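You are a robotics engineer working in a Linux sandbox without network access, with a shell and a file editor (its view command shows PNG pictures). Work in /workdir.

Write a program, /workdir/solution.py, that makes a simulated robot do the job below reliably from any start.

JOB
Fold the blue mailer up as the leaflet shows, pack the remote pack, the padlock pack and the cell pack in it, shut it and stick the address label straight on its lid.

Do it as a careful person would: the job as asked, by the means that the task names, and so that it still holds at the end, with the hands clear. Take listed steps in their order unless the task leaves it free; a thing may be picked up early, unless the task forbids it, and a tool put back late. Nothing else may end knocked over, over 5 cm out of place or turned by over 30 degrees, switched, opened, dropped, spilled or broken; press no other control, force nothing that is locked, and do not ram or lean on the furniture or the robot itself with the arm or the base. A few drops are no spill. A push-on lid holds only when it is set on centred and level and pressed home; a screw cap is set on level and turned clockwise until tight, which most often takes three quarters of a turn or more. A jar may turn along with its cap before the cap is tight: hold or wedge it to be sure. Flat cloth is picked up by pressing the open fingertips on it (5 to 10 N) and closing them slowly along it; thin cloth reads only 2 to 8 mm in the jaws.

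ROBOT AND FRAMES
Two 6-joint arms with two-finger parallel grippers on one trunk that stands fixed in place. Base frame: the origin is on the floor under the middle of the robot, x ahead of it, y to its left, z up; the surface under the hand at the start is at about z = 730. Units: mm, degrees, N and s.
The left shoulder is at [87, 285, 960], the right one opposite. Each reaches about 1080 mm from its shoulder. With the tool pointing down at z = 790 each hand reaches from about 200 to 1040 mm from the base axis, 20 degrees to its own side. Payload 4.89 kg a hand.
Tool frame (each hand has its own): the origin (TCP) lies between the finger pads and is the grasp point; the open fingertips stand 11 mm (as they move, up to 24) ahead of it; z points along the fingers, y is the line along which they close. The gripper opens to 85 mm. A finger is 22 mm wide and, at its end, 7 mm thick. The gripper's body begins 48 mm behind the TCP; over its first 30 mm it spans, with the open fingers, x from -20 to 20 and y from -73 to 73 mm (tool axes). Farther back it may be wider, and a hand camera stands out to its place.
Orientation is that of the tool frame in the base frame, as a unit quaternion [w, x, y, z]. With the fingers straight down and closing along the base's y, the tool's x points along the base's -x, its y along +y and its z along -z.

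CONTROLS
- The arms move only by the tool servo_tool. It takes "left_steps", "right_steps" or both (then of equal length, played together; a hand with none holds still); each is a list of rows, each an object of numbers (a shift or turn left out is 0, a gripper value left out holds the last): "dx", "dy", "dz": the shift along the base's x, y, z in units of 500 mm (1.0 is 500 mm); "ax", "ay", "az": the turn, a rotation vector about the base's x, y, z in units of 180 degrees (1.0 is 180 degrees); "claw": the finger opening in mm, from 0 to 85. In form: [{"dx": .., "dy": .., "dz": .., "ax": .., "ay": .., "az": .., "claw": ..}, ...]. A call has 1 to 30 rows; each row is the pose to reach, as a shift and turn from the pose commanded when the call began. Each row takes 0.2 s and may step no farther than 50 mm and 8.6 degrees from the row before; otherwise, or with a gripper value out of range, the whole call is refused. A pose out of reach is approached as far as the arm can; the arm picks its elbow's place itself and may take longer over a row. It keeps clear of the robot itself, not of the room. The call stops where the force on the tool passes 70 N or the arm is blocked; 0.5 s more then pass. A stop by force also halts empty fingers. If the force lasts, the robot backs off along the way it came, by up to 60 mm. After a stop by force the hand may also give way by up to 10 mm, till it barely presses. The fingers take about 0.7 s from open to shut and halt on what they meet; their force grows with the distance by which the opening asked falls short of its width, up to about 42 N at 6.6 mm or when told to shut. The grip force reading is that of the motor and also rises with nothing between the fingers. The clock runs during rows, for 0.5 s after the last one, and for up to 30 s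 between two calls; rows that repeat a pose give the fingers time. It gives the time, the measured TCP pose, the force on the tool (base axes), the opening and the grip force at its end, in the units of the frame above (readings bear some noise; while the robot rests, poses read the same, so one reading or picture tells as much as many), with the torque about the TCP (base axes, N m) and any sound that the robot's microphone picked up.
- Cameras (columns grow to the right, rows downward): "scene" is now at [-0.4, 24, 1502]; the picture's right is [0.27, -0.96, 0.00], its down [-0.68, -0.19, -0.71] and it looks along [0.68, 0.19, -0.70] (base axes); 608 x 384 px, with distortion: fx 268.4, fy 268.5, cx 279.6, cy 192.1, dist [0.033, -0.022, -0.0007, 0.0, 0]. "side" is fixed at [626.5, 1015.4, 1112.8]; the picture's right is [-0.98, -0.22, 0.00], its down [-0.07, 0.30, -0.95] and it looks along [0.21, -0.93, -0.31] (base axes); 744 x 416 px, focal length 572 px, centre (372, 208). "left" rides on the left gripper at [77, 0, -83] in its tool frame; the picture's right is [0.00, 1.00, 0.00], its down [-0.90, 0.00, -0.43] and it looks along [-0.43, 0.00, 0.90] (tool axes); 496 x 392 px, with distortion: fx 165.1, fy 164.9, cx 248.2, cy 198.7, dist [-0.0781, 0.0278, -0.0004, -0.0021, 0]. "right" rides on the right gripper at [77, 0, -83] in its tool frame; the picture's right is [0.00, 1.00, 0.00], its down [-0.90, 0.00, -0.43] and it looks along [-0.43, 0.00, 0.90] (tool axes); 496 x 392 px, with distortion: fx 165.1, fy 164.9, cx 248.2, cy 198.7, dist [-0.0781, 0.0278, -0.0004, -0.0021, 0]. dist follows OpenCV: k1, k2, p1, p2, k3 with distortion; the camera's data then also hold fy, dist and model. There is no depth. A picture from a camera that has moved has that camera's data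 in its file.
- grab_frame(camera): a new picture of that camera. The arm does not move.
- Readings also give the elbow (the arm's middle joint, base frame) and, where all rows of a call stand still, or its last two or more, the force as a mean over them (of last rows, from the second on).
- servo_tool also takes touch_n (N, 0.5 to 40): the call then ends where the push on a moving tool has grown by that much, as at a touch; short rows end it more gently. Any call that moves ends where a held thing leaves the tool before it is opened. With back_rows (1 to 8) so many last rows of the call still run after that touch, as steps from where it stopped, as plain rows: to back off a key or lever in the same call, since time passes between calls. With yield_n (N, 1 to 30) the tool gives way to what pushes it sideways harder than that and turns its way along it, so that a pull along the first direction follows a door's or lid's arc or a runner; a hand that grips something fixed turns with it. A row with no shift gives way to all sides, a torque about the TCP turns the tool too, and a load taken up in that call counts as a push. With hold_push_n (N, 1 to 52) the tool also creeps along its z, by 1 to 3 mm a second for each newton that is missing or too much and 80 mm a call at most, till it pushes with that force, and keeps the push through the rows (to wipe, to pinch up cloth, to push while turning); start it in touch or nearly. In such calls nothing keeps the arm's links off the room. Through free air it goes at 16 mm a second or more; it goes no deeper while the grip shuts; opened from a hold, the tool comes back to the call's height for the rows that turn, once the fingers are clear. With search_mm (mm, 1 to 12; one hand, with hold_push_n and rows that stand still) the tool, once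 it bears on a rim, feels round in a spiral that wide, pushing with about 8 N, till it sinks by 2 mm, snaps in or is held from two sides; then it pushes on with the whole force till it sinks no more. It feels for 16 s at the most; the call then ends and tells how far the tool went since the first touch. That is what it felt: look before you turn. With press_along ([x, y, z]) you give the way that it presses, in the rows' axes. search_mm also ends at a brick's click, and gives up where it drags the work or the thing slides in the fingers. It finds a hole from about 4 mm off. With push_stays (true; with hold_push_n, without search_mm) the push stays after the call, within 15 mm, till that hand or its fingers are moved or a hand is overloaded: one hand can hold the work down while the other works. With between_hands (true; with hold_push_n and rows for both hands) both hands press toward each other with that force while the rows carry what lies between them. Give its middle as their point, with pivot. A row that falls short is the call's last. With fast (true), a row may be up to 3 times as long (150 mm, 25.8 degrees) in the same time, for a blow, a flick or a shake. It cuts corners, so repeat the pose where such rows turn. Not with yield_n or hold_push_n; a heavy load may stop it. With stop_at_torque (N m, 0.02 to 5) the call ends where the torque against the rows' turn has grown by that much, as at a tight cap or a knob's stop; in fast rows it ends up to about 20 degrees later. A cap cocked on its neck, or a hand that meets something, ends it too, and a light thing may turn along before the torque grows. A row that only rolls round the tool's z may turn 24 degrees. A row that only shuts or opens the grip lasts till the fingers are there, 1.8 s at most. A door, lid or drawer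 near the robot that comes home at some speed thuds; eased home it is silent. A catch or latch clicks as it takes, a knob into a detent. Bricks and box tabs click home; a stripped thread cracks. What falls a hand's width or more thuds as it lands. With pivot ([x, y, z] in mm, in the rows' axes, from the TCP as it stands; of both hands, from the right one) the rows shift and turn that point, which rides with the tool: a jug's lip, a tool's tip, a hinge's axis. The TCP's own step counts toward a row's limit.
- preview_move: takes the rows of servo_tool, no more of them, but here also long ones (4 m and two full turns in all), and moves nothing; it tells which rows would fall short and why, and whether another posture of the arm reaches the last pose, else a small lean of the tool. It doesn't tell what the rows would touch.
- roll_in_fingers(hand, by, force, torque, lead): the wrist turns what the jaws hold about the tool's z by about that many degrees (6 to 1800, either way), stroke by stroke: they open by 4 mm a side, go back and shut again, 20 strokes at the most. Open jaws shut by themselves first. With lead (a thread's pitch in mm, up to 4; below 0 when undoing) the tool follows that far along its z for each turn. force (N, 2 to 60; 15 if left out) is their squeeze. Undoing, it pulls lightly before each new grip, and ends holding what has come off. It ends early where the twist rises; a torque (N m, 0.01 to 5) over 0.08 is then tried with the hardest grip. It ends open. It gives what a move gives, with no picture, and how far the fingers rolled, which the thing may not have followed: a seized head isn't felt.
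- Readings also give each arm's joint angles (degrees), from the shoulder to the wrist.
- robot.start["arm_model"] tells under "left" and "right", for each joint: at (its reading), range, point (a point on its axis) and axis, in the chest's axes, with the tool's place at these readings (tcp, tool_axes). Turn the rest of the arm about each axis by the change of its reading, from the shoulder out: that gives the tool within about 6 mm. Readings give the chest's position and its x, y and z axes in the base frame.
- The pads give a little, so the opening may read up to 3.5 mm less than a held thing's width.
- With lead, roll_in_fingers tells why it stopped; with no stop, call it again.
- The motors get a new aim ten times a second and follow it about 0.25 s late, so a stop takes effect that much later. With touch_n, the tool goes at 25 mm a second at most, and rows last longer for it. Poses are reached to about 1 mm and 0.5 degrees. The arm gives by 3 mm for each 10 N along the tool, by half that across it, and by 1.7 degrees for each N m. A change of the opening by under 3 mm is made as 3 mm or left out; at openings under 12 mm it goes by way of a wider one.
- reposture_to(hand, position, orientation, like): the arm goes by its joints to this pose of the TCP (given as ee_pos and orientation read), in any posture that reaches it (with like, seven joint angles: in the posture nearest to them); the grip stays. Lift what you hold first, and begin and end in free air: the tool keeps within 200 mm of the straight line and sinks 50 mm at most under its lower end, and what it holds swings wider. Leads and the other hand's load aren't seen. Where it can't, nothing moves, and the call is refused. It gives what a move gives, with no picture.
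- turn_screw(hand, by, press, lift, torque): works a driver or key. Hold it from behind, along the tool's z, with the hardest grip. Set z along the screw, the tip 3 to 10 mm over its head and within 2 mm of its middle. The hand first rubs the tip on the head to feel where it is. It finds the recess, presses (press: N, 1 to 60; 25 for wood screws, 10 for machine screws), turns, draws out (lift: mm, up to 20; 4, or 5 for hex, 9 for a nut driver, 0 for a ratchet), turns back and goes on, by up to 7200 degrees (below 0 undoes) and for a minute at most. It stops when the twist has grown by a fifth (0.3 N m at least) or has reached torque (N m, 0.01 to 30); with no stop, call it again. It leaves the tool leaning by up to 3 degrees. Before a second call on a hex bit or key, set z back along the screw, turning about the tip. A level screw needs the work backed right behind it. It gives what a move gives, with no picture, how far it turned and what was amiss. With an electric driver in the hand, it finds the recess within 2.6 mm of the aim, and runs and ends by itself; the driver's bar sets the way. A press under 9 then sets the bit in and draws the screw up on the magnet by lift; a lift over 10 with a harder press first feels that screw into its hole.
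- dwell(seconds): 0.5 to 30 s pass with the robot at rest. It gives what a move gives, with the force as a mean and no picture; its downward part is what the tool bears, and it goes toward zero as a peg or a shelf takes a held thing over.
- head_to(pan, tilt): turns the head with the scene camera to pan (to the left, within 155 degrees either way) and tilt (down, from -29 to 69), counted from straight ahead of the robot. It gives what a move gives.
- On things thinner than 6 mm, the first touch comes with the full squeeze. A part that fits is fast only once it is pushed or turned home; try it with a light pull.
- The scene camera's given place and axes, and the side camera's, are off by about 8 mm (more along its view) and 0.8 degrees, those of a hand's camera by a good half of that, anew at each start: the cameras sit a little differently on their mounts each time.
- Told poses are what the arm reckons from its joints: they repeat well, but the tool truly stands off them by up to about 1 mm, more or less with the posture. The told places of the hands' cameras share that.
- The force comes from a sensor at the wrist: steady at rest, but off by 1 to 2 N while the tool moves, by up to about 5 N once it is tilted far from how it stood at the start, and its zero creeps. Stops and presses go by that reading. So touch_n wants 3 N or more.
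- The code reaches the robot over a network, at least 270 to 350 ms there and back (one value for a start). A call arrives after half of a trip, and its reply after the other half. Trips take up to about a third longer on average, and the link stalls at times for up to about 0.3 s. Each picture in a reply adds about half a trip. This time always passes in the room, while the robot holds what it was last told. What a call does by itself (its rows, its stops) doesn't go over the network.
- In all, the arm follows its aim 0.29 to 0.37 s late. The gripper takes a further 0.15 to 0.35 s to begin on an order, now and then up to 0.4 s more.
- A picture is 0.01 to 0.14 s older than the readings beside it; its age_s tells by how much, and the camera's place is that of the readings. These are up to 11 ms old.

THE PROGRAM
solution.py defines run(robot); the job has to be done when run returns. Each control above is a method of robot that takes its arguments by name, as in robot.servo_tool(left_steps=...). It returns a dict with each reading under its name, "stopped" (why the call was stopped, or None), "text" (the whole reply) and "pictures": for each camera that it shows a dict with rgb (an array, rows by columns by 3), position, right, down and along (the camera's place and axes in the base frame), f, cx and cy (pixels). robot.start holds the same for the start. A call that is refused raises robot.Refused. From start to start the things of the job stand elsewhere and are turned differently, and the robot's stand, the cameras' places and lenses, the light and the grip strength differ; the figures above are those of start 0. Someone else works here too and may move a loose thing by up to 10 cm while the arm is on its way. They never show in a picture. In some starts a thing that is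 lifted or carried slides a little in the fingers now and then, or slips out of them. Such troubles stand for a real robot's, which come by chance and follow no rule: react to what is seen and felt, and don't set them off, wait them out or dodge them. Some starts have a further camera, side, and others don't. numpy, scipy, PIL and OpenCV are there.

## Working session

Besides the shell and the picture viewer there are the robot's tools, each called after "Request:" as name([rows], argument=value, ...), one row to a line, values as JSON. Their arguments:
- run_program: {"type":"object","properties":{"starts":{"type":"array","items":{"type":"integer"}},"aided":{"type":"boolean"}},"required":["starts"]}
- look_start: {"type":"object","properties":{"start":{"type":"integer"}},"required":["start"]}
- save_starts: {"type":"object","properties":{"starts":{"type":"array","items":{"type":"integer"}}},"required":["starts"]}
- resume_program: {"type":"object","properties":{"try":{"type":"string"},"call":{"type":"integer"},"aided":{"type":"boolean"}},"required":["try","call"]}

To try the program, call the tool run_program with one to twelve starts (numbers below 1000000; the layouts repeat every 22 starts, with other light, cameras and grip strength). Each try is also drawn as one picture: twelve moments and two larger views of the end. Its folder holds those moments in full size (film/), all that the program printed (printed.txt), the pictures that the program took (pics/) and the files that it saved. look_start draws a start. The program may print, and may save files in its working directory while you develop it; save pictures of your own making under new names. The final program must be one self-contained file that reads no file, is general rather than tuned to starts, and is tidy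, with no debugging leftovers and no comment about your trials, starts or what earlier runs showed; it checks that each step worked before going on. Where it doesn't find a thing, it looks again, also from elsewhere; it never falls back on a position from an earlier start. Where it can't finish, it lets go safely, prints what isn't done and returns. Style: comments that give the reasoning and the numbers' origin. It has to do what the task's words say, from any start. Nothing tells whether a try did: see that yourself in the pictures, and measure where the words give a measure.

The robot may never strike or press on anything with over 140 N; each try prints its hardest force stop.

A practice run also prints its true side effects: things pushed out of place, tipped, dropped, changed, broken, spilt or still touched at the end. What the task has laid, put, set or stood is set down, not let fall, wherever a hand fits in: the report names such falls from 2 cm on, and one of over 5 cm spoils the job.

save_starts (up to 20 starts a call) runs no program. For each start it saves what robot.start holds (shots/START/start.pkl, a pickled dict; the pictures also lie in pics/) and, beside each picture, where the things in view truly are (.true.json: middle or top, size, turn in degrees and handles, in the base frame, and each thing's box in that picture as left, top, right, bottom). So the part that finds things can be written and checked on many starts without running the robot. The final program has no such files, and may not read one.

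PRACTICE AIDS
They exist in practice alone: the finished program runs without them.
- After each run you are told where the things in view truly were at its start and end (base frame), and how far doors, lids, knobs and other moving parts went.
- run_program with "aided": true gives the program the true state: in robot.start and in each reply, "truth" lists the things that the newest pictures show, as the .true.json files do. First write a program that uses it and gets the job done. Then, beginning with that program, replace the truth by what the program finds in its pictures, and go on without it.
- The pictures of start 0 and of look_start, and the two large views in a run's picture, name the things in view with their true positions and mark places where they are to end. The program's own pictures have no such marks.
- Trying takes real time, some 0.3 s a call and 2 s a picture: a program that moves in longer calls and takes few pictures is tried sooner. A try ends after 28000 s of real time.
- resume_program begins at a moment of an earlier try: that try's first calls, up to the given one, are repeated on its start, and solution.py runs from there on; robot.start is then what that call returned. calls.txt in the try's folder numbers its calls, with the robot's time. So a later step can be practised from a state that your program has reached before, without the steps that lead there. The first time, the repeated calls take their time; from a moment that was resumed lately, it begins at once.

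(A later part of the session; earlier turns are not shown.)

View /workdir/w/leaf.png

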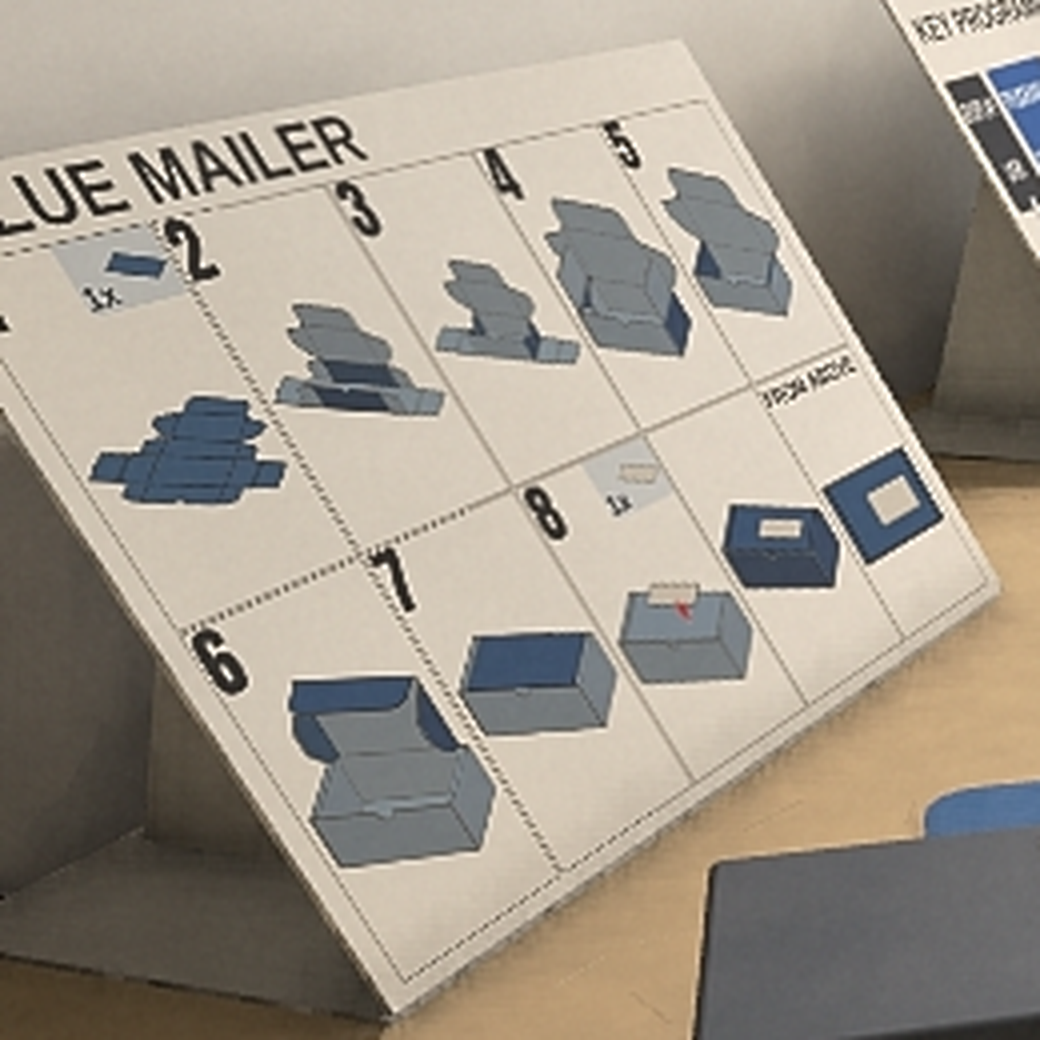

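View /workdir/w/sides.png

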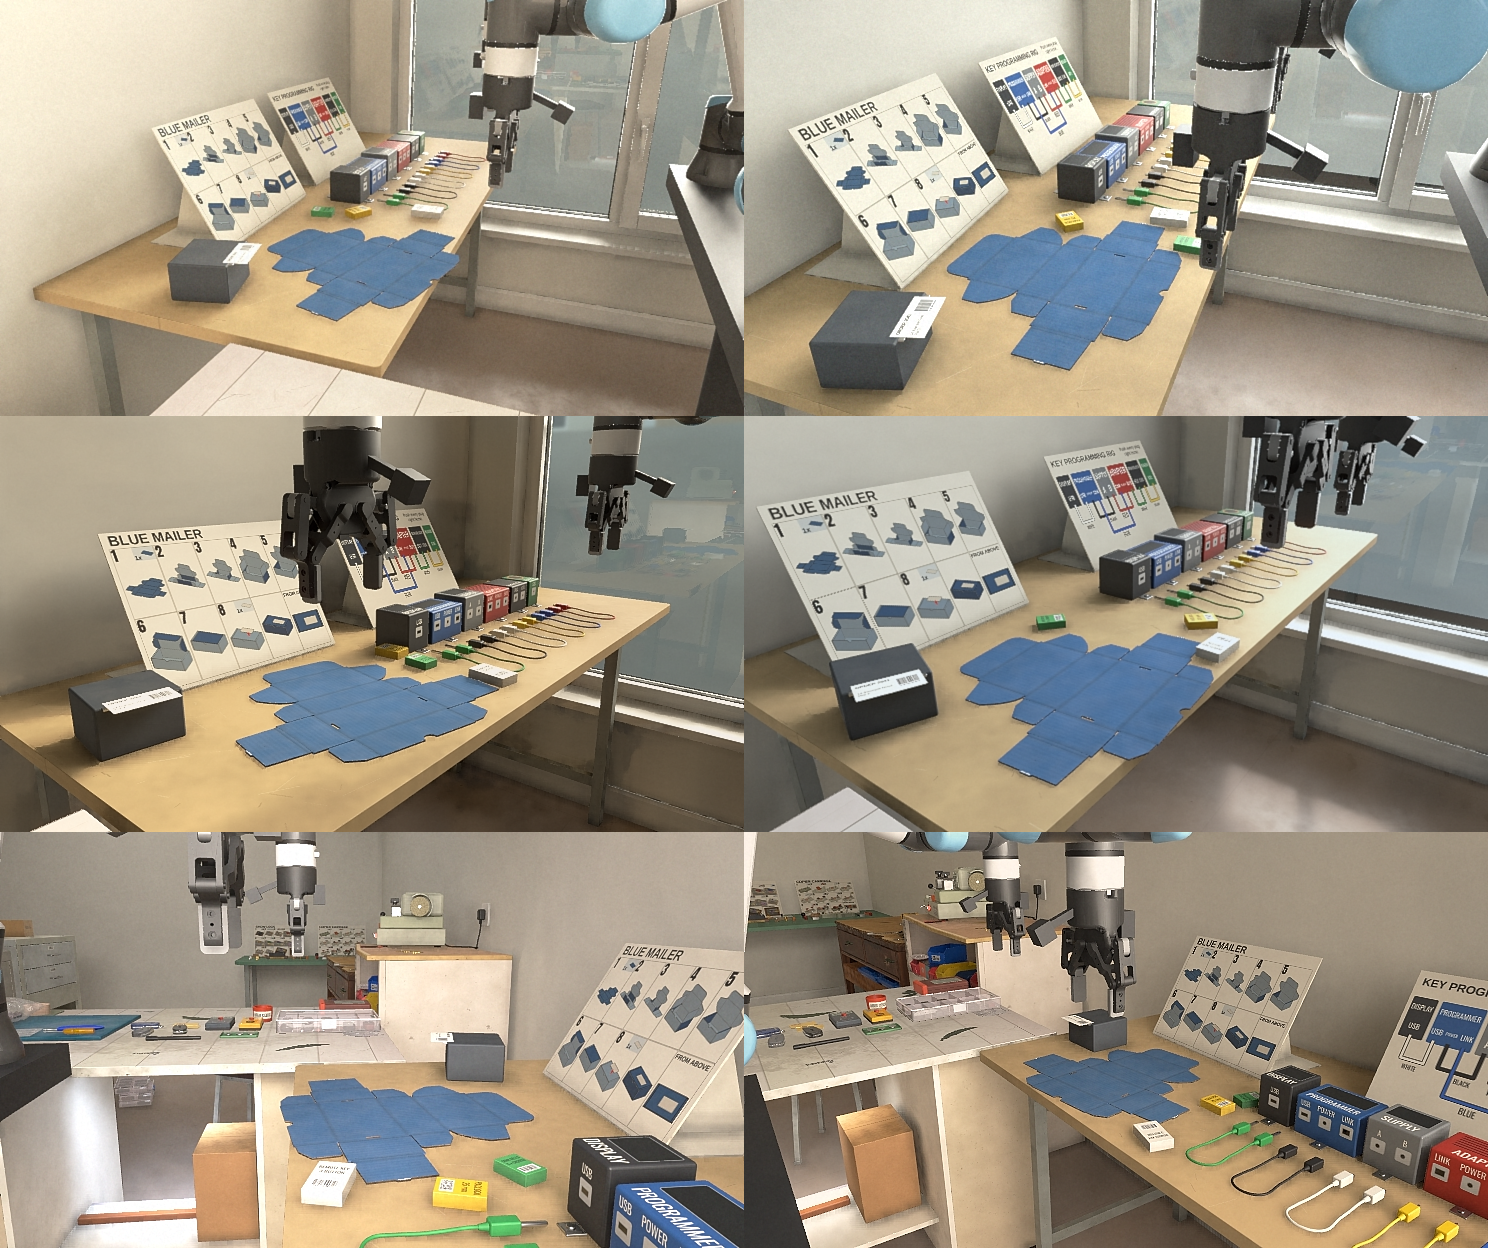

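```bash
cd /workdir; cat > w/lib0.py <<'E'
import numpy as np, time, json, pickle
from scipy.spatial.transform import Rotation as Rot
def q2R(q): return Rot.from_quat([q[1],q[2],q[3],q[0]]).as_matrix()
def R2q(R):
    x,y,z,w=Rot.from_matrix(R).as_quat(); return [w,x,y,z]
DOWN=np.diag([-1.,1,-1])
def rz(a): return Rot.from_euler('z',a,degrees=True).as_matrix()
def ry(a): return Rot.from_euler('y',a,degrees=True).as_matrix()
def rx(a): return Rot.from_euler('x',a,degrees=True).as_matrix()
class B:
    def __init__(s,robot):
        s.r=robot; s.last=robot.start
        s.cmd={h:(np.array(s.last[h+'_ee_pos'],float),q2R(s.last[h+'_orientation'])) for h in('left','right')}
    def go(s,step=40,astep=8,claw={},**tg):
        kw={k:tg.pop(k) for k in list(tg) if k not in('left','right')}
        n=1
        for h,(p,R) in tg.items():
            p0,R0=s.cmd[h]
            n=max(n,int(np.ceil(np.linalg.norm(np.array(p)-p0)/step)),int(np.ceil(np.degrees(Rot.from_matrix(R@R0.T).magnitude())/astep)))
        st={h:s.cmd[h] for h in tg}
        i=0
        while i<n:
            m=min(30,n-i); a={}
            for h,(p,R) in tg.items():
                p0,R0=st[h]; rv=Rot.from_matrix(R@R0.T).as_rotvec(); rows=[]
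                for k in range(1,m+1):
                    d=(np.array(p)-p0)*k/n/500; w=rv*k/n/np.pi
                    row=dict(dx=d[0],dy=d[1],dz=d[2],ax=w[0],ay=w[1],az=w[2])
                    if h in claw: row['claw']=claw[h]
                    rows.append({k:float(v) for k,v in row.items()})
                a[h+'_steps']=rows
            s.last=s.r.servo_tool(**a,**kw); i+=m
            if s.last['stopped']: print('STOP',s.last['stopped']); break
        for h in tg:
            s.cmd[h]=(np.array(s.last[h+'_ee_pos'],float),q2R(s.last[h+'_orientation'])) if s.last['stopped'] else (np.array(tg[h][0],float),tg[h][1])
        return s.last
E
cat > solution.py <<'E'
import sys; sys.path.insert(0,'/workdir/w')
from lib0 import *
def run(robot):
    b=B(robot)
    print(robot.start.keys()); print(json.dumps(robot.start.get('truth'))[:3000])
    print([m for m in dir(robot) if not m.startswith('_')])
    t=time.time()
    # camera straight down over the blank
    Rc=ry(25.5)@DOWN
    r=b.go(left=([800,171,880],Rc),right=([600,-250,980],DOWN)); print(r['text'],list(r['pictures']),time.time()-t)
    r=robot.grab_frame(camera='left'); print(r['text'],time.time()-t)
    r=b.go(left=([730,171,790],Rc)); r=robot.grab_frame(camera='left')
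    r=b.go(left=([730,310,790],Rc)); r=robot.grab_frame(camera='left')
    r=b.go(left=([900,171,800],Rc)); r=robot.grab_frame(camera='left')
    r=b.go(left=([900,171,900],DOWN))
    r=b.go(left=([1030,300,900],ry(-30)@DOWN)); print(r['text']); r=robot.grab_frame(camera='left')
    r=b.go(left=([1030,200,880],ry(-30)@DOWN)); r=robot.grab_frame(camera='left')
    r=b.go(left=([900,446,880],DOWN)); r=robot.grab_frame(camera='left')
    print(json.dumps(r.get('truth')))
    r=robot.grab_frame(camera='scene')
E
```

```text
(no output)
```

Request:
run_program(starts=[2], aided=true)

```text
start 2: the program ran to its end; ended at 24 s after 16 calls; force stops 0; side effects: none; picture: runs/003_start2/film.png
truly, at the start (base frame, mm): blue mailer middle [773.0, 171.0, 731.0], turned -91.0 degrees; remote pack middle [723.0, -89.0, 739.0], turned -84.0 degrees; blue mailer inside top [777.0, 171.0, 733.0], turned -91.0 degrees; padlock pack middle [910.0, -1.0, 738.0], turned 45.0 degrees; cell pack middle [658.0, 10.0, 738.0], turned -90.0 degrees; address label middle [926.0, 446.0, 806.0], turned -72.0 degrees; blue mailer left front ear middle [694.0, 285.0, 731.0], turned to -0.0 degrees (shut 90.0, open 0.0); green lead middle [727.0, -170.0, 734.0]; blue mailer left inner wall middle [777.0, 365.0, 731.0], turned to -0.0 degrees (shut 90.0, open 0.0); blue mailer left wall top middle [776.0, 331.0, 731.0], turned to -0.0 degrees (shut 90.0, open 0.0); blue mailer left outer wall middle [776.0, 296.0, 731.0], turned to -0.0 degrees (shut 90.0, open 0.0); blue mailer right front ear middle [689.0, 60.0, 731.0], turned to -0.0 degrees (shut 90.0, open 0.0); blue mailer front wall middle [690.0, 173.0, 731.0], turned to 0.0 degrees (shut 90.0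, open 0.0); black lead middle [726.0, -275.0, 734.0]; blue mailer right inner wall middle [769.0, -23.0, 731.0], turned to -0.0 degrees (shut 90.0, open 0.0); blue mailer right wall top middle [770.0, 11.0, 731.0], turned to -0.0 degrees (shut 90.0, open 0.0)
truly, at the end (base frame, mm): blue mailer middle [773.0, 171.0, 731.0], turned -91.0 degrees; remote pack middle [723.0, -89.0, 739.0], turned -84.0 degrees; blue mailer inside top [777.0, 171.0, 733.0], turned -91.0 degrees; padlock pack middle [910.0, -1.0, 738.0], turned 45.0 degrees; cell pack middle [658.0, 10.0, 738.0], turned -90.0 degrees; address label middle [926.0, 446.0, 806.0], turned -72.0 degrees; label feeder middle [984.0, 464.0, 767.0], turned -72.0 degrees; blue mailer left inner wall middle [777.0, 365.0, 731.0], turned to -0.0 degrees (shut 90.0, open 0.0); blue mailer left wall top middle [776.0, 331.0, 731.0], turned to -0.0 degrees (shut 90.0, open 0.0); blue mailer left outer wall middle [776.0, 296.0, 731.0], turned to -0.0 degrees (shut 90.0, open 0.0); blue mailer left back ear middle [857.0, 282.0, 731.0], turned to 0.0 degrees (shut 90.0, open 0.0); black lead middle [726.0, -275.0, 734.0]; blue mailer left lid wing middle [940.0, 272.0, 731.0], turned to 0.0 degrees (shut 90.0, open 0.0); green lead middle [727.0, -170.0, 734.0]; blue mailer left front ear middle [694.0, 285.0, 731.0], turned to -0.0 degrees (shut 90.0, open 0.0); white lead middle [726.0, -380.0, 734.0]
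truly, parts that move: blue mailer left front ear turns from 90 (shut) to 0 (open) degrees: -0 at the start, -0 to -0 on the way, -0 at the end; blue mailer left inner wall turns from 90 (shut) to 0 (open) degrees: -0 at the start, -0 to -0 on the way, -0 at the end; blue mailer left wall top turns from 90 (shut) to 0 (open) degrees: -0 at the start, -0 to -0 on the way, -0 at the end; blue mailer left outer wall turns from 90 (shut) to 0 (open) degrees: -0 at the start, -0 to -0 on the way, -0 at the end; blue mailer right front ear turns from 90 (shut) to 0 (open) degrees: -0 at the start, -0 to -0 on the way, -0 at the end; blue mailer front wall turns from 90 (shut) to 0 (open) degrees: 0 at the start, 0 to 0 on the way, 0 at the end; blue mailer right inner wall turns from 90 (shut) to 0 (open) degrees: -0 at the start, -0 to -0 on the way, -0 at the end; blue mailer right wall top turns from 90 (shut) to 0 (open) degrees: -0 at the start, -0 to -0 on the way, -0 at the end
.0, 748.0]}, {"name": "blue mailer inside", "top": [777.0, 171.0, 733.0], "size": [142.0, 76.0], "yaw": -91.0}, {"name": "padlock pack", "centre": [910.0, -1.0, 738.0], "size": [40.0, 58.0, 17.0], "yaw": 45.0, "tilt": 0, "foot_top_z": [730.0, 747.0]}, {"name": "cell pack", "centre": [658.0, 10.0, 738.0], "size": [36.0, 54.0, 16.0], "yaw": -90.0, "tilt": 0, "foot_top_z": [730.0, 746.0]}, {"name": "address label", "centre": [926.0, 446.0, 806.0], "size": [89.0, 44.0, 0.0], "yaw": -72.0, "tilt": 0, "foot_top_z": [805.0, 806.0]}, {"name": "label feeder", "centre": [984.0, 464.0, 767.0], "size": [120.0, 118.0, 75.0], "yaw": -72.0, "tilt": 0, "foot_top_z": [730.0, 805.0]}, {"name": "blue mailer left inner wall", "centre": [777.0, 365.0, 731.0], "handles": [[778.0, 388.0, 731.0]], "moves": "turns", "axis":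 [1.0, -0.02, 0.0], "pivot": [776.0, 334.0, 731.0], "now": -0.0, "shut_open": [90.0, 0.0]}, {"name": "blue mailer left wall top", "centre": [776.0, 331.0, 731.0], "moves": "turns", "axis": [1.0, -0.02, 0.0], "pivot": [776.0, 327.0, 731.0], "now": -0.0, "shut_open": [90.0, 0.0]}, {"name": "blue mailer left outer wall", "centre": [776.0, 296.0, 731.0], "moves": "turns", "axis": [1.0, -0.02, 0.0], "pivot": [775.0, 264.0, 731.0], "now": -0.0, "shut_open": [90.0, 0.0]}, {"name": "blue mailer left back ear", "centre": [857.0, 282.0, 731.0], "handles": [[853.0, 299.0, 731.0]], "moves": "turns", "axis": [1.0, -0.02, 0.0], "pivot": [859.0, 259.0, 731.0], "now": 0.0, "shut_open": [90.0, 0.0]}, {"name": "black lead", "centre": [726.0, -275.0, 734.0], "corners": [[681.0, -298.0, 732.0], [794.0, -301.0, 737.0], [794.0, -249.0, 737.0], [681.0, -252.0, 732.0]], "top_z": 738.0}, {"name": "blue mailer left lid wing", "centre": [940.0, 272.0, 731.0], "handles": [[950.0, 295.0, 731.0]], "moves": "turns", "axis": [1.0, -0.02, 0.0], "pivot": [938.0, 249.0, 731.0], "now": 0.0, "shut_open": [90.0, 0.0]}, {"name": "green lead", "centre": [727.0, -170.0, 734.0], "corners": [[681.0, -193.0, 732.0], [794.0, -196.0, 737.0], [794.0, -144.0, 737.0], [681.0, -147.0, 732.0]], "top_z": 738.0}, {"name": "blue mailer left front ear", "centre": [694.0, 285.0, 731.0], "handles": [[698.0, 302.0, 731.0]], "moves": "turns", "axis": [1.0, -0.02, 0.0], "pivot": [691.0, 262.0, 731.0], "now": -0.0, "shut_open": [90.0, 0.0]}, {"name": "white lead", "centre": [726.0, -380.0, 734.0], "corners": [[681.0, -403.0, 732.0], [794.0, -406.0, 737.0], [794.0, -354.0, 737.0], [681.0, -357.0, 732.0]], "top_z": 738.0}]
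```

```bash
cd /workdir; ls runs runs/003_start2 runs/003_start2/*/; cat runs/003_start2/calls.txt; cut -c1-900 runs/003_start2/printed.txt | head -90
```

```text
runs:
003_start2

runs/003_start2:
calls.txt
film
film.png
pics
printed.txt
solution.py

runs/003_start2/film/:
00_0s.png
01_0s.png
02_6s.png
03_6s.png
04_12s.png
05_12s.png
06_19s.png
07_19s.png
08_23s.png
09_23s.png
10_24s.png
11_24s.png

runs/003_start2/pics/:
000_left.json
000_left.png
000_right.json
000_right.png
000_scene.json
000_scene.png
000_side.json
000_side.png
002_left.json
002_left.png
005_left.json
005_left.png
007_left.json
007_left.png
010_left.json
010_left.png
013_left.json
013_left.png
016_left.json
016_left.png
018_left.json
018_left.png
019_scene.json
019_scene.png
1 3.5 s servo_tool
2 3.9 s grab_frame
3 6.4 s servo_tool
4 6.7 s grab_frame
5 9.5 s servo_tool
6 9.8 s grab_frame
7 12.1 s servo_tool
8 12.4 s grab_frame
9 14.4 s servo_tool
10 16.5 s servo_tool
11 16.8 s grab_frame
12 19.4 s servo_tool
13 19.8 s grab_frame
14 22.5 s servo_tool
15 22.9 s grab_frame
16 23.4 s grab_frame
dict_keys(['stopped', 'text', 'time_s', 'left_ee_pos', 'left_orientation', 'left_contact_force', 'left_ft_torque', 'left_grip_width', 'left_grip_force', 'left_joint angles', 'left_elbow', 'right_ee_pos', 'right_orientation', 'right_contact_force', 'right_ft_torque', 'right_grip_width', 'right_grip_force', 'right_joint angles', 'right_elbow', 'chest position', 'chest axes', 'head pan, tilt', 'truth', 'pictures', 'arm_model'])
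[{"name": "blue mailer", "centre": [773.0, 171.0, 731.0], "size": [186.0, 103.0, 3.0], "yaw": -91.0, "tilt": 0, "foot_top_z": [730.0, 733.0]}, {"name": "remote pack", "centre": [723.0, -89.0, 739.0], "size": [46.0, 76.0, 18.0], "yaw": -84.0, "tilt": 0, "foot_top_z": [730.0, 748.0]}, {"name": "blue mailer inside", "top": [777.0, 171.0, 733.0], "size": [142.0, 76.0], "yaw": -91.0}, {"name": "padlock pack", "centre": [910.0, -1.0, 738.0], "size": [40.0, 58.0, 17.0], "yaw": 45.0, "tilt": 0, "foot_top_z": [730.0, 747.0]}, {"name": "cell pack", "centre": [658.0, 10.0, 738.0], "size": [36.0, 54.0, 16.0], "yaw": -90.0, "tilt": 0, "foot_top_z": [730.0, 746.0]}, {"name": "address label", "centre": [926.0, 446.0, 806.0], "size": [89.0, 44.0, 0.0], "yaw": -72.0, "tilt": 0, "foot_top_z": [805.0, 806.0]}, {"name": "blue mailer left front ear", "centre": [694.0, 285.0, 731.0], "handles": [[698.0, 302.0
['Refused', 'start']
time_s: 3.5
left_ee_pos: [799.7, 172.0, 880.5]
left_orientation: [-0.222, 0.001, 0.975, -0.002]
left_contact_force: [0.8, 0.5, -0.2]
left_ft_torque: [-0.09, 0.13, 0.03]
left_grip_width: 85.1
left_grip_force: 0.1
left_joint angles: [7.6, 65.5, 0.0, 23.6, 63.8, 86.6, 6.6]
left_elbow: [442.9, 361.7, 1136.1]
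right_ee_pos: [600.0, -250.0, 979.7]
right_orientation: [0.0, 0.0, 1.0, -0.001]
right_contact_force: [-0.2, 1.0, -0.1]
right_ft_torque: [-0.14, -0.01, 0.01]
right_grip_width: 85.1
right_grip_force: 0.0
right_joint angles: [3.8, 12.1, 0.0, 100.9, 113.0, 90.1, 3.9]
right_elbow: [149.0, -406.9, 1375.1]
left joints allow a turn about the tool's z of: [180.0, -160.0]
right joints allow a turn about the tool's z of: [170.0, -170.0]
chest position: [0.0, 0.0, 959.9]
chest axes: [[1.0, 0.0, 0.0], [0.0, 1.0, 0.0], [0.0, 0.0, 1.0]]
head pan, tilt: [12.9, 43.1] [] 2.375953197479248
taken 3.095734119415283
time_s: 16.5
left_ee_pos: [974.3, 344.8, 896.6]
left_orientation: [0.26, 0.001, 0.966, 0.0]
left_contact_force: [-1.1, -1.3, -0.4]
left_ft_torque: [0.19, -0.25, 0.12]
left_grip_width: 85.1
left_grip_force: 0.1
left_joint angles: [-4.2, 53.2, 0.0, 60.7, 144.0, 87.9, -3.9]
left_elbow: [399.8, 437.9, 1214.8]
right_ee_pos: [600.1, -249.6, 979.7]
right_orientation: [0.0, 0.0, 1.0, -0.001]
right_contact_force: [0.6, 0.3, -0.3]
right_ft_torque: [-0.03, 0.09, 0.01]
right_grip_width: 85.1
right_grip_force: 0.1
right_joint angles: [3.8, 12.2, 0.0, 100.9, 113.0, 90.1, 3.9]
right_elbow: [148.9, -407.0, 1375.0]
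left joints allow a turn about the tool's z of: [170.0, -170.0]
chest position: [0.1, 0.1, 959.9]
chest axes: [[1.0, 0.0001, -0.0001], [-0.0001, 1.0, -0.0001], [0.0001, 0.0001, 1.0]]
head pan, tilt: [12.9, 43.1]
[{"name": "blue mailer", "centre": [773.0, 171.0, 731.0], "size": [186.0, 103.0, 3.0], "yaw": -91.0, "tilt": 0, "foot_top_z": [730.0, 733.0]}, {"name": "remote pack", "centre": [723.0, -89.0, 739.0], "size": [46.0, 76.0, 18.0], "yaw": -84.0, "tilt": 0, "foot_top_z": [730.0, 748.0]}, {"name": "blue mailer inside", "top": [777.0, 171.0, 733.0], "size": [142.0, 76.0], "yaw": -91.0}, {"name": "padlock pack", "centre": [910.0, -1.0, 738.0], "size": [40.0, 58.0, 17.0], "yaw": 45.0, "tilt": 0, "foot_top_z": [730.0, 747.0]}, {"name": "cell pack", "centre": [658.0, 10.0, 738.0], "size": [36.0, 54.0, 16.0], "yaw": -90.0, "tilt": 0, "foot_top_z": [730.0, 746.0]}, {"name": "address label", "centre": [926.0, 446.0, 806.0], "size": [89.0, 44.0, 0.0], "yaw": -72.0, "tilt": 0, "foot_top_z": [805.0, 806.0]}, {"name": "label feeder", "centre": [984.0, 464.0, 767.0], "size": [120.0, 118.0, 75.0], "yaw": -7
```

View /workdir/runs/003_start2/film.png

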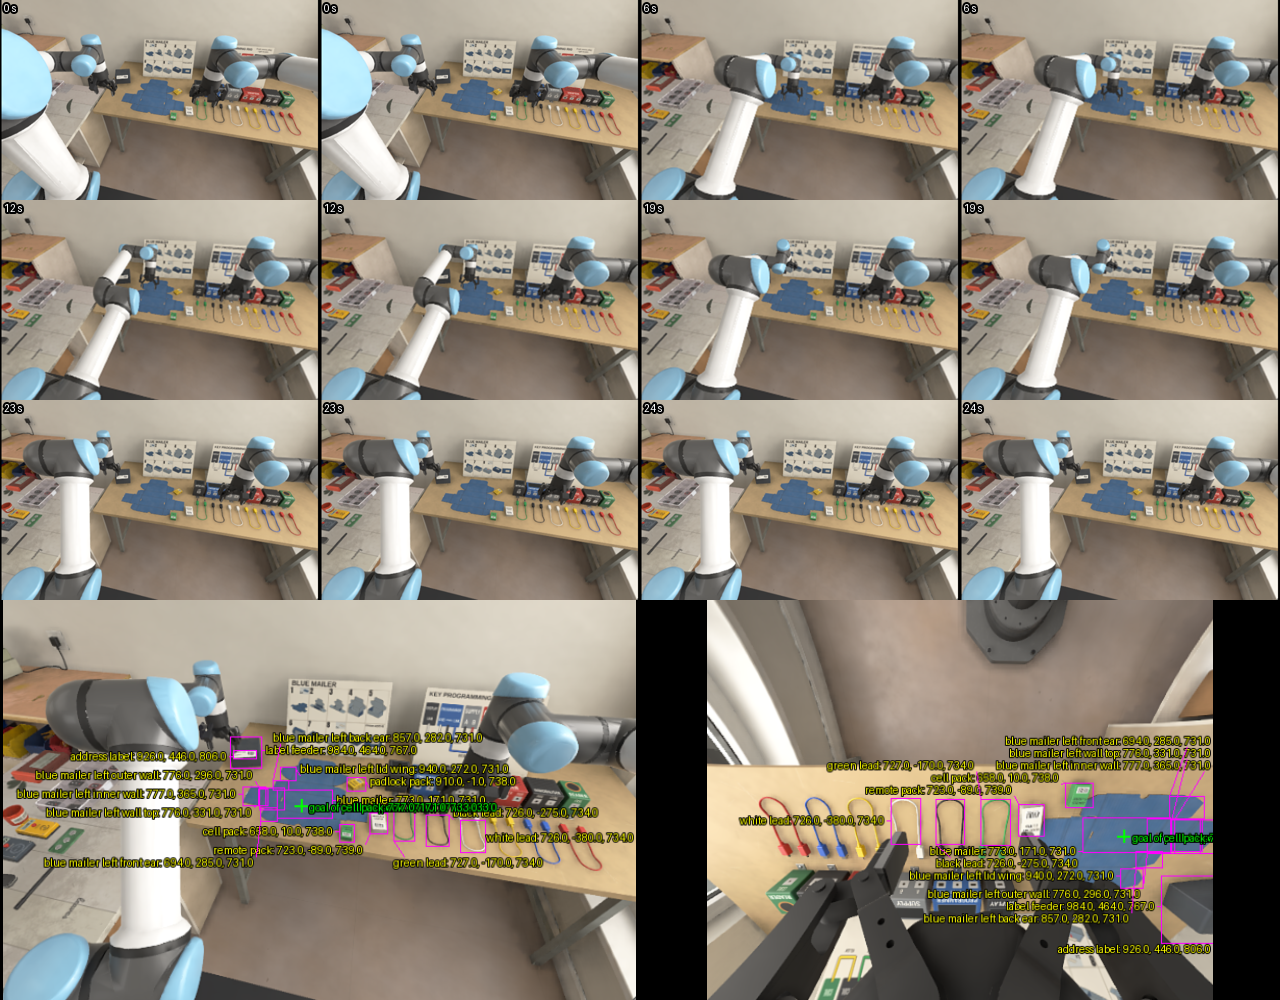

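```bash
cd /workdir; cat > w/mont.py <<'E'
import sys
from PIL import Image, ImageDraw
def mont(files,out,cols=3,scale=1.0,rot=False):
    ims=[Image.open(f).convert('RGB') for f in files]
    ims=[i.resize((int(i.width*scale),int(i.height*scale)),Image.LANCZOS) for i in ims]
    if rot: ims=[i.rotate(180) for i in ims]
    w=max(i.width for i in ims);h=max(i.height for i in ims)
    W=Image.new('RGB',(w*cols,h*((len(ims)+cols-1)//cols)))
    for k,i in enumerate(ims):
        ImageDraw.Draw(i).text((3,3),files[k].split('/')[-1],fill=(255,0,0))
        W.paste(i,((k%cols)*w,(k//cols)*h))
    W.save(out)
if __name__=='__main__':
    mont(sys.argv[4:],sys.argv[1],int(sys.argv[2]),abs(float(sys.argv[3])),float(sys.argv[3])<0)
E
P=runs/003_start2/pics; python3 w/mont.py w/m.jpg 3 -1.1 $P/002_left.png $P/005_left.png $P/007_left.png $P/010_left.png $P/016_left.png $P/018_left.png
```

```text
(no output)
```

View /workdir/w/m.jpg

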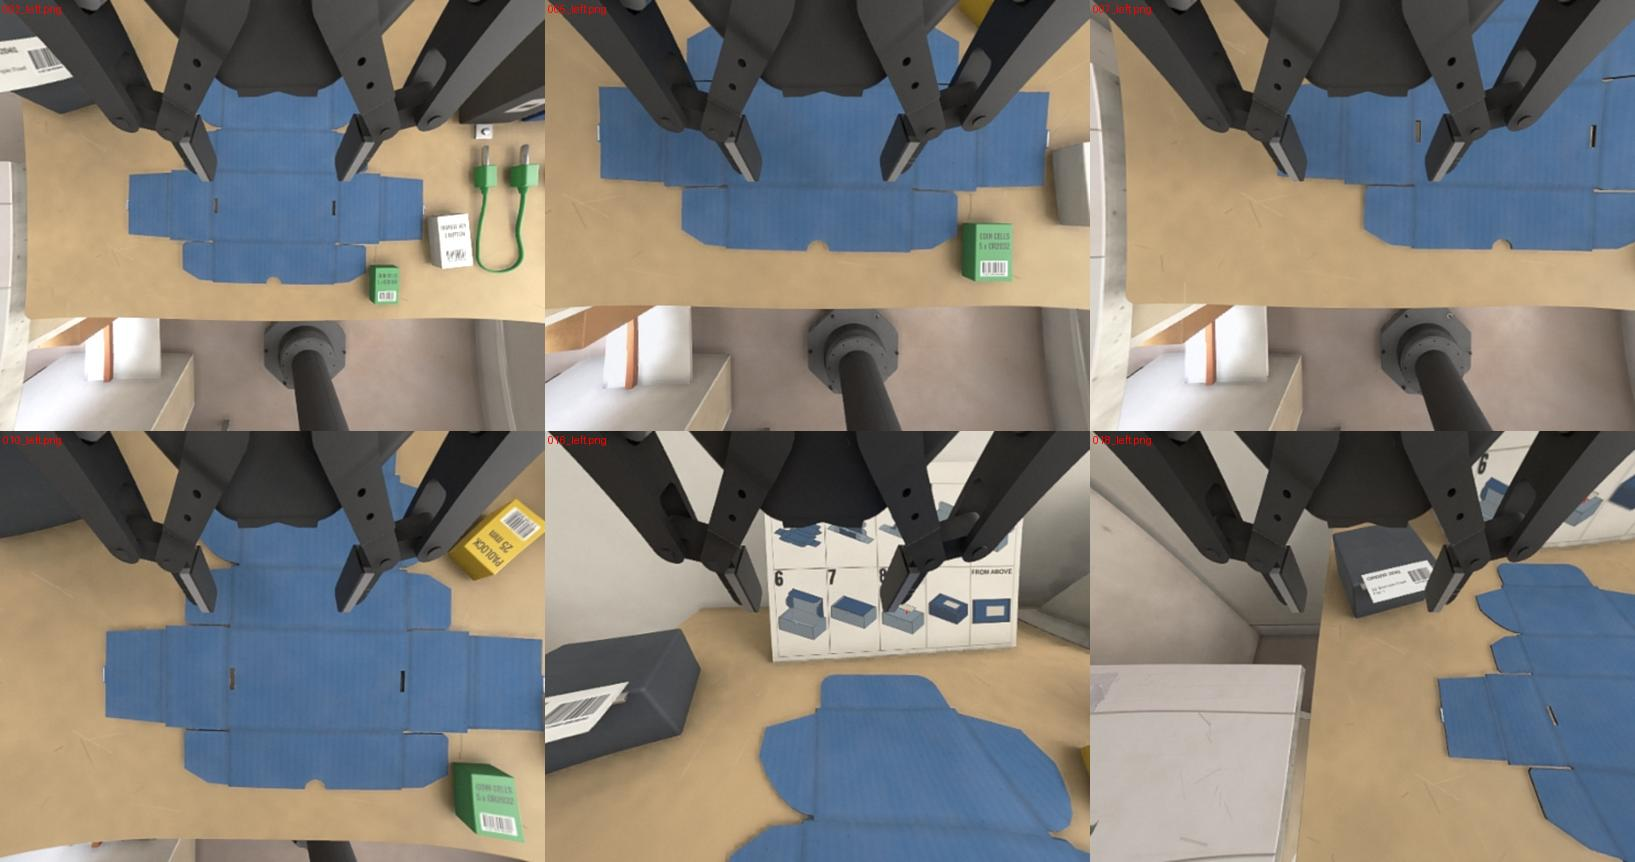

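```bash
cd /workdir; cat > w/ortho.py <<'E'
import json,numpy as np,cv2
def load(f):
    c=json.load(open(f.replace('.png','.json'))); c['rgb']=cv2.imread(f)[:,:,::-1].copy(); return c
def proj(c,P):
    d=P-np.array(c['position']); z=d@np.array(c['along'])
    x=d@np.array(c['right'])/z; y=d@np.array(c['down'])/z
    k1,k2,p1,p2,k3=c.get('dist',[0]*5); r2=x*x+y*y; g=1+k1*r2+k2*r2*r2+k3*r2**3
    xd=x*g+2*p1*x*y+p2*(r2+2*x*x); yd=y*g+p1*(r2+2*y*y)+2*p2*x*y
    return np.stack([c['f']*xd+c['cx'],c.get('fy',c['f'])*yd+c['cy']],-1)
def ortho(c,ctr,yaw,z,ur,vr,s):
    u=np.arange(ur[1],ur[0],-1/s); v=np.arange(vr[1],vr[0],-1/s)
    U,V=np.meshgrid(u,v,indexing='ij'); a=np.radians(yaw)
    P=np.stack([ctr[0]+U*np.cos(a)-V*np.sin(a),ctr[1]+U*np.sin(a)+V*np.cos(a),U*0+z],-1)
    p=proj(c,P).astype(np.float32)
    return cv2.remap(c['rgb'],p[...,0],p[...,1],cv2.INTER_CUBIC)
def grid(im,ur,vr,s,st=20):
    im=im.copy()
    for u in range(int(np.ceil(ur[0]/st))*st,ur[1],st):
        y=int((ur[1]-u)*s); cv2.putText(im,str(u),(0,y+4),0,.4,(255,0,0))
        for v in range(int(np.ceil(vr[0]/st))*st,vr[1],st):
            x=int((vr[1]-v)*s); cv2.circle(im,(x,y),1,(255,0,0),-1); cv2.putText(im,str(v),(x-12,12),0,.4,(255,0,0))
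    return im
E
python3 - <<'E'
import sys; sys.path.insert(0,'w')
from ortho import *
P='runs/003_start2/pics/'
ur=(-130,130);vr=(-240,240)
a=grid(ortho(load(P+'010_left.png'),(773,171),-1,732.5,ur,vr,3),ur,vr,3)
ur=(80,290)
b=grid(ortho(load(P+'016_left.png'),(773,171),-1,732.5,ur,vr,3),ur,vr,3)
cv2.imwrite('w/m.jpg',np.vstack([b,a])[:,:,::-1])
E
```

```text
(no output)
```

View /workdir/w/m.jpg

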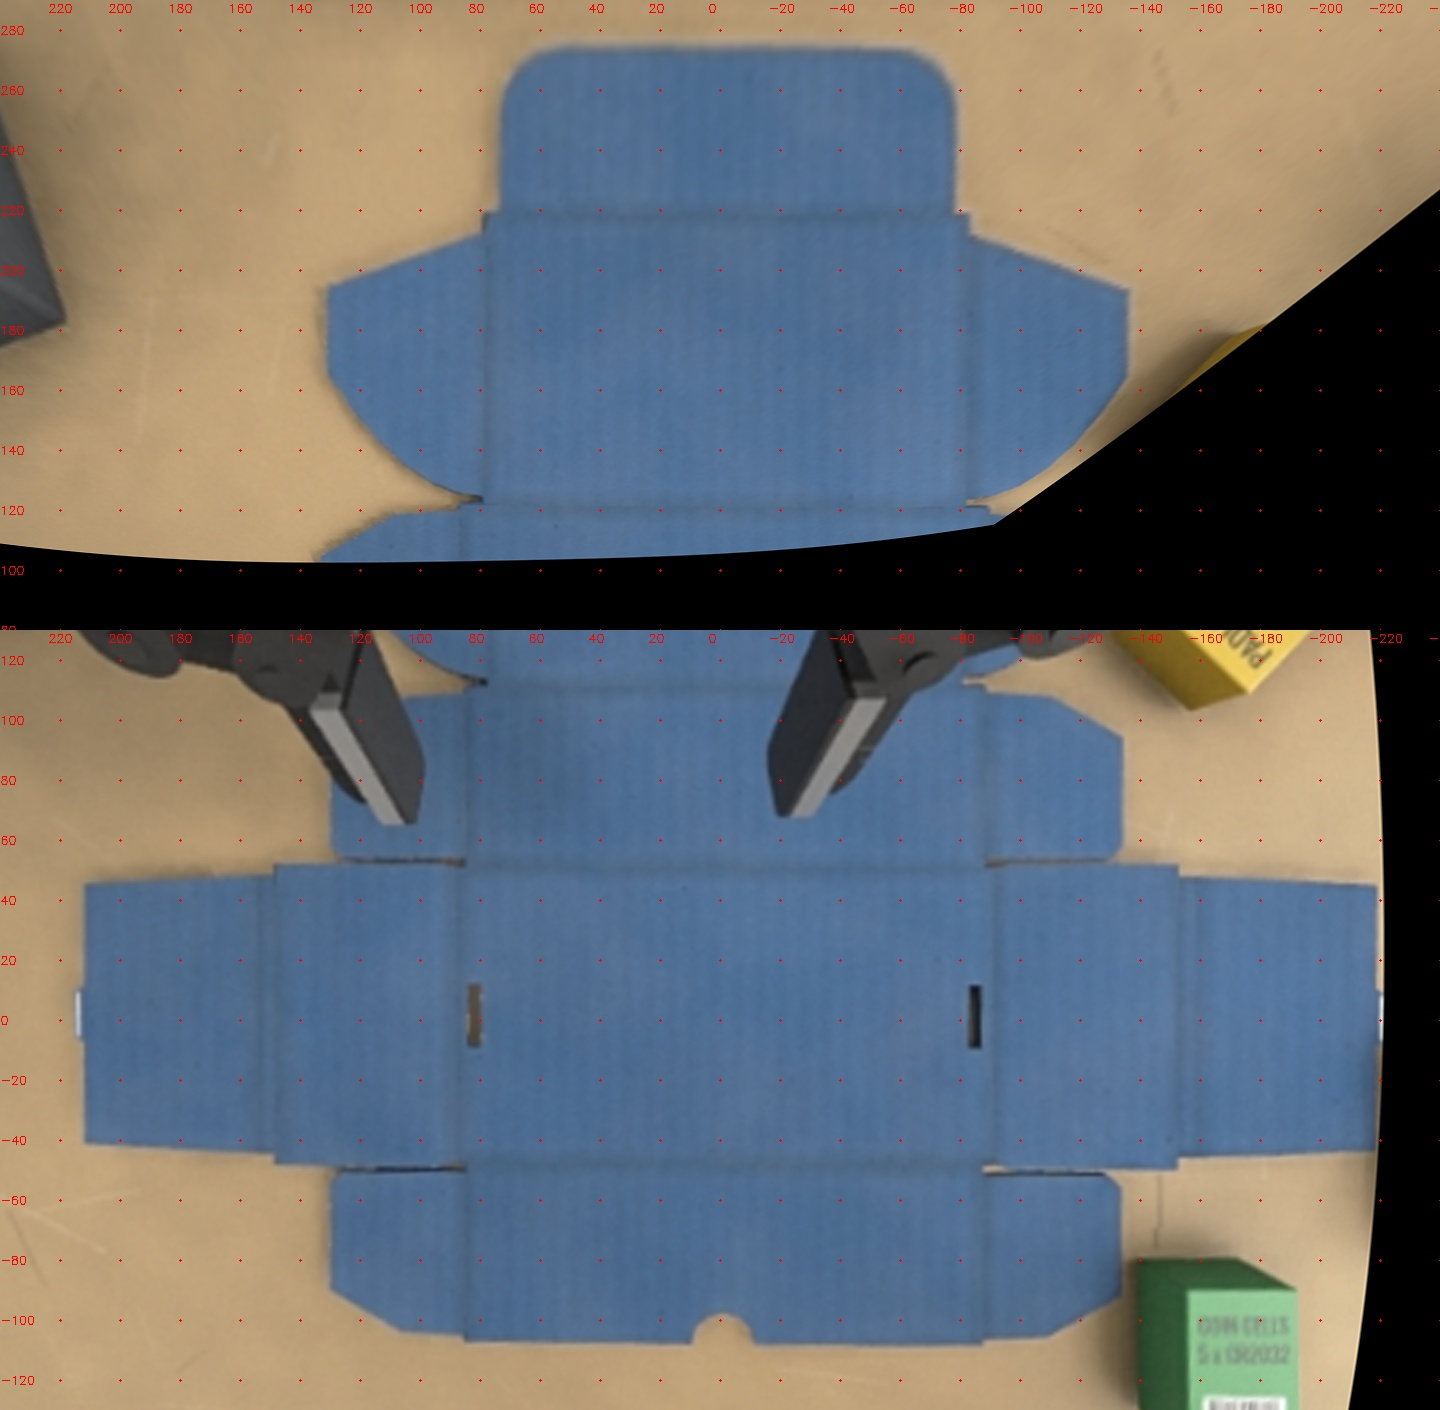

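```bash
cd /workdir
cat > w/lib.py <<'E'
import numpy as np, time, json, pickle
from scipy.spatial.transform import Rotation as Rot
np.set_printoptions(precision=1,suppress=True,linewidth=200)
A=lambda *x: np.array(x,float)
def q2R(q): return Rot.from_quat([q[1],q[2],q[3],q[0]]).as_matrix()
def R2q(R):
    x,y,z,w=Rot.from_matrix(R).as_quat(); return [float(w),float(x),float(y),float(z)]
DOWN=np.diag([-1.,1,-1])
def rz(a): return Rot.from_euler('z',a,degrees=True).as_matrix()
def ry(a): return Rot.from_euler('y',a,degrees=True).as_matrix()
def rx(a): return Rot.from_euler('x',a,degrees=True).as_matrix()
sind=lambda a:np.sin(np.radians(a)); cosd=lambda a:np.cos(np.radians(a))
def reach(w): return 11+np.sqrt(57.5**2-(37-(85-w)/2)**2)-44
HS=('left','right')
SHORT={'left':'L','right':'R','front':'f','back':'b','ear':'E','wall':'','outer':'O','inner':'I','top':'T','lid':'lid','wing':'W'}
class B:
    def __init__(s,robot):
        s.r=robot; s.last=robot.start; s.n=0
        s.cmd={}; s.claw={}
        for h in HS: s.sync(h); s.claw[h]=float(np.clip(round(s.last[h+'_grip_width']),0,85))
        s.O=A(0,0,730); s.F=np.eye(3)
    def sync(s,h): s.cmd[h]=(np.array(s.last[h+'_ee_pos'],float),q2R(s.last[h+'_orientation']))
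    def thing(s,n):
        for t in s.last.get('truth',[]):
            if t['name']==n: return t
    def frame(s):
        t=s.thing('blue mailer'); s.O=A(*t['centre'][:2],730); s.F=rz(t['yaw']+90)
    def T(s,p,R,w=None,at=(0,0,0)):
        "tool pose with the point `at` (from the middle of the fingertips' ends, tool axes) at p; all in the mailer frame"
        R=s.F@R; return (s.O+s.F@A(*p)-R@(A(*at)+A(0,0,reach(w or 0))),R,w)
    def tip(s,h):
        R=q2R(s.last[h+'_orientation'])
        return s.F.T@(np.array(s.last[h+'_ee_pos'])+R[:,2]*reach(min(85,max(0,s.last[h+'_grip_width'])))-s.O)
    def log(s,tag=''):
        r=s.last; o=f"#{s.n} {tag} t{r['time_s']:.0f}"
        for h in HS: o+=f" {h[0].upper()}{s.tip(h)} F{s.F.T@np.array(r[h+'_contact_force'])} w{r[h+'_grip_width']:.0f}"
        if r.get('stopped'): o+=' STOP:'+str(r['stopped'])[:110]
        for l in r['text'].split('\n'):
            if any(k in l for k in('sound','heard','short','click')): o+=' |'+l[:150]
        m=s.thing('blue mailer')
        if m: o+=f"\n      M{s.F.T@(np.array(m['centre'])-s.O)} y{m['yaw']+90:.0f} t{m['tilt']} "+' '.join(sorted(''.join(SHORT.get(x,x) for x in t['name'].split()[2:])+f"={t['now']:.0f}" for t in r['truth'] if 'now' in t and t['name'].startswith('blue')))
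        print(o)
    def go(s,tag='',step=45,astep=8,wait=0,left=None,right=None,**kw):
        tg={h:(v if isinstance(v,list) else [v]) for h,v in(('left',left),('right',right)) if v is not None}
        m=max(len(v) for v in tg.values())
        for v in tg.values(): v+= [v[-1]]*(m-len(v))
        cur={h:(*s.cmd[h],s.claw[h]) for h in tg}; rows={h:[] for h in tg}
        for k in range(m):
            n=1
            for h in tg:
                p,R=tg[h][k][:2]
                n=max(n,int(np.ceil(np.linalg.norm(p-cur[h][0])/step)),int(np.ceil(np.degrees(Rot.from_matrix(R@cur[h][1].T).magnitude())/astep)))
            for h in tg:
                p,R,w=tg[h][k]; p0,R0,w0=cur[h]; w=w0 if w is None else w; rv=Rot.from_matrix(R@R0.T).as_rotvec()
                for j in range(1,n+1): rows[h].append((p0+(p-p0)*j/n,Rot.from_rotvec(rv*j/n).as_matrix()@R0,w))
                cur[h]=(p,R,w)
        for h in tg: rows[h]+=[rows[h][-1]]*wait
        N=len(rows[h])
        for i in range(0,N,30):
            a={}
            for h in tg:
                p0,R0=s.cmd[h]; a[h+'_steps']=[]
                for p,R,w in rows[h][i:i+30]:
                    d=(p-p0)/500; v=Rot.from_matrix(R@R0.T).as_rotvec()/np.pi
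                    a[h+'_steps'].append(dict(zip(('dx','dy','dz','ax','ay','az','claw'),map(float,(*d,*v,w)))))
            s.last=s.r.servo_tool(**a,**kw); s.n+=1
            for h in tg:
                p,R,w=rows[h][min(N,i+30)-1]; s.cmd[h]=(p,R); s.claw[h]=w
                if s.last['stopped'] or 'hold_push_n' in kw or 'yield_n' in kw or np.linalg.norm(p-s.last[h+'_ee_pos'])>15: s.sync(h)
            if s.last['stopped']: break
        if tag: s.log(tag)
        return s.last
    def pic(s,cam='side'):
        r=s.r.grab_frame(camera=cam); s.n+=1
        if 'truth' in r: s.last=dict(s.last,truth=r['truth'])
        return r['pictures'][cam]
    def dwell(s,t,tag=''):
        s.last=s.r.dwell(seconds=t); s.n+=1
        if tag: s.log(tag)
E
cat > solution.py <<'E'
import sys; sys.path.insert(0,'/workdir/w')
from lib import *
def run(robot):
    b=B(robot); b.frame(); T=b.T
    RR=rx(30)@rz(90)@DOWN      # right hand leans to the right
    RL=rz(-90)@DOWN
    b.go('over',right=T((10,-40,100),RR,0),left=T((-140,40,120),RL,0))
    b.go('near',right=T((10,-40,20),RR,0),left=T((-128,40,12),RL,0))
    r=b.go('press',right=T((10,-40,0),RR,0),touch_n=8); print(r['text'])
    b.dwell(1,'dw')
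    r=b.go('table',left=T((-128,40,-5),RL,0),touch_n=3)
    z=b.tip('left')[2]; b.dwell(1,'dw')
    b.go('up',left=T((-128,40,z+1.5),RL,0))
    b.go('edge',left=T((-112,40,z+1.5),RL,0),touch_n=3,step=2)
    b.dwell(1,'dw')
    u=b.tip('left')[0]; b.pic()
    L=61
    for a in (5,10,20,30,45,60):
        b.go(f'a{a}',left=T((u+0.5+L*(1-cosd(a)),40,z+1.5+L*sind(a)),RL,0),step=3)
    b.pic()
    b.go('back',left=T((-140,40,60),RL,0)); b.dwell(3,'dw'); b.pic()
E
```

```text
(no output)
```

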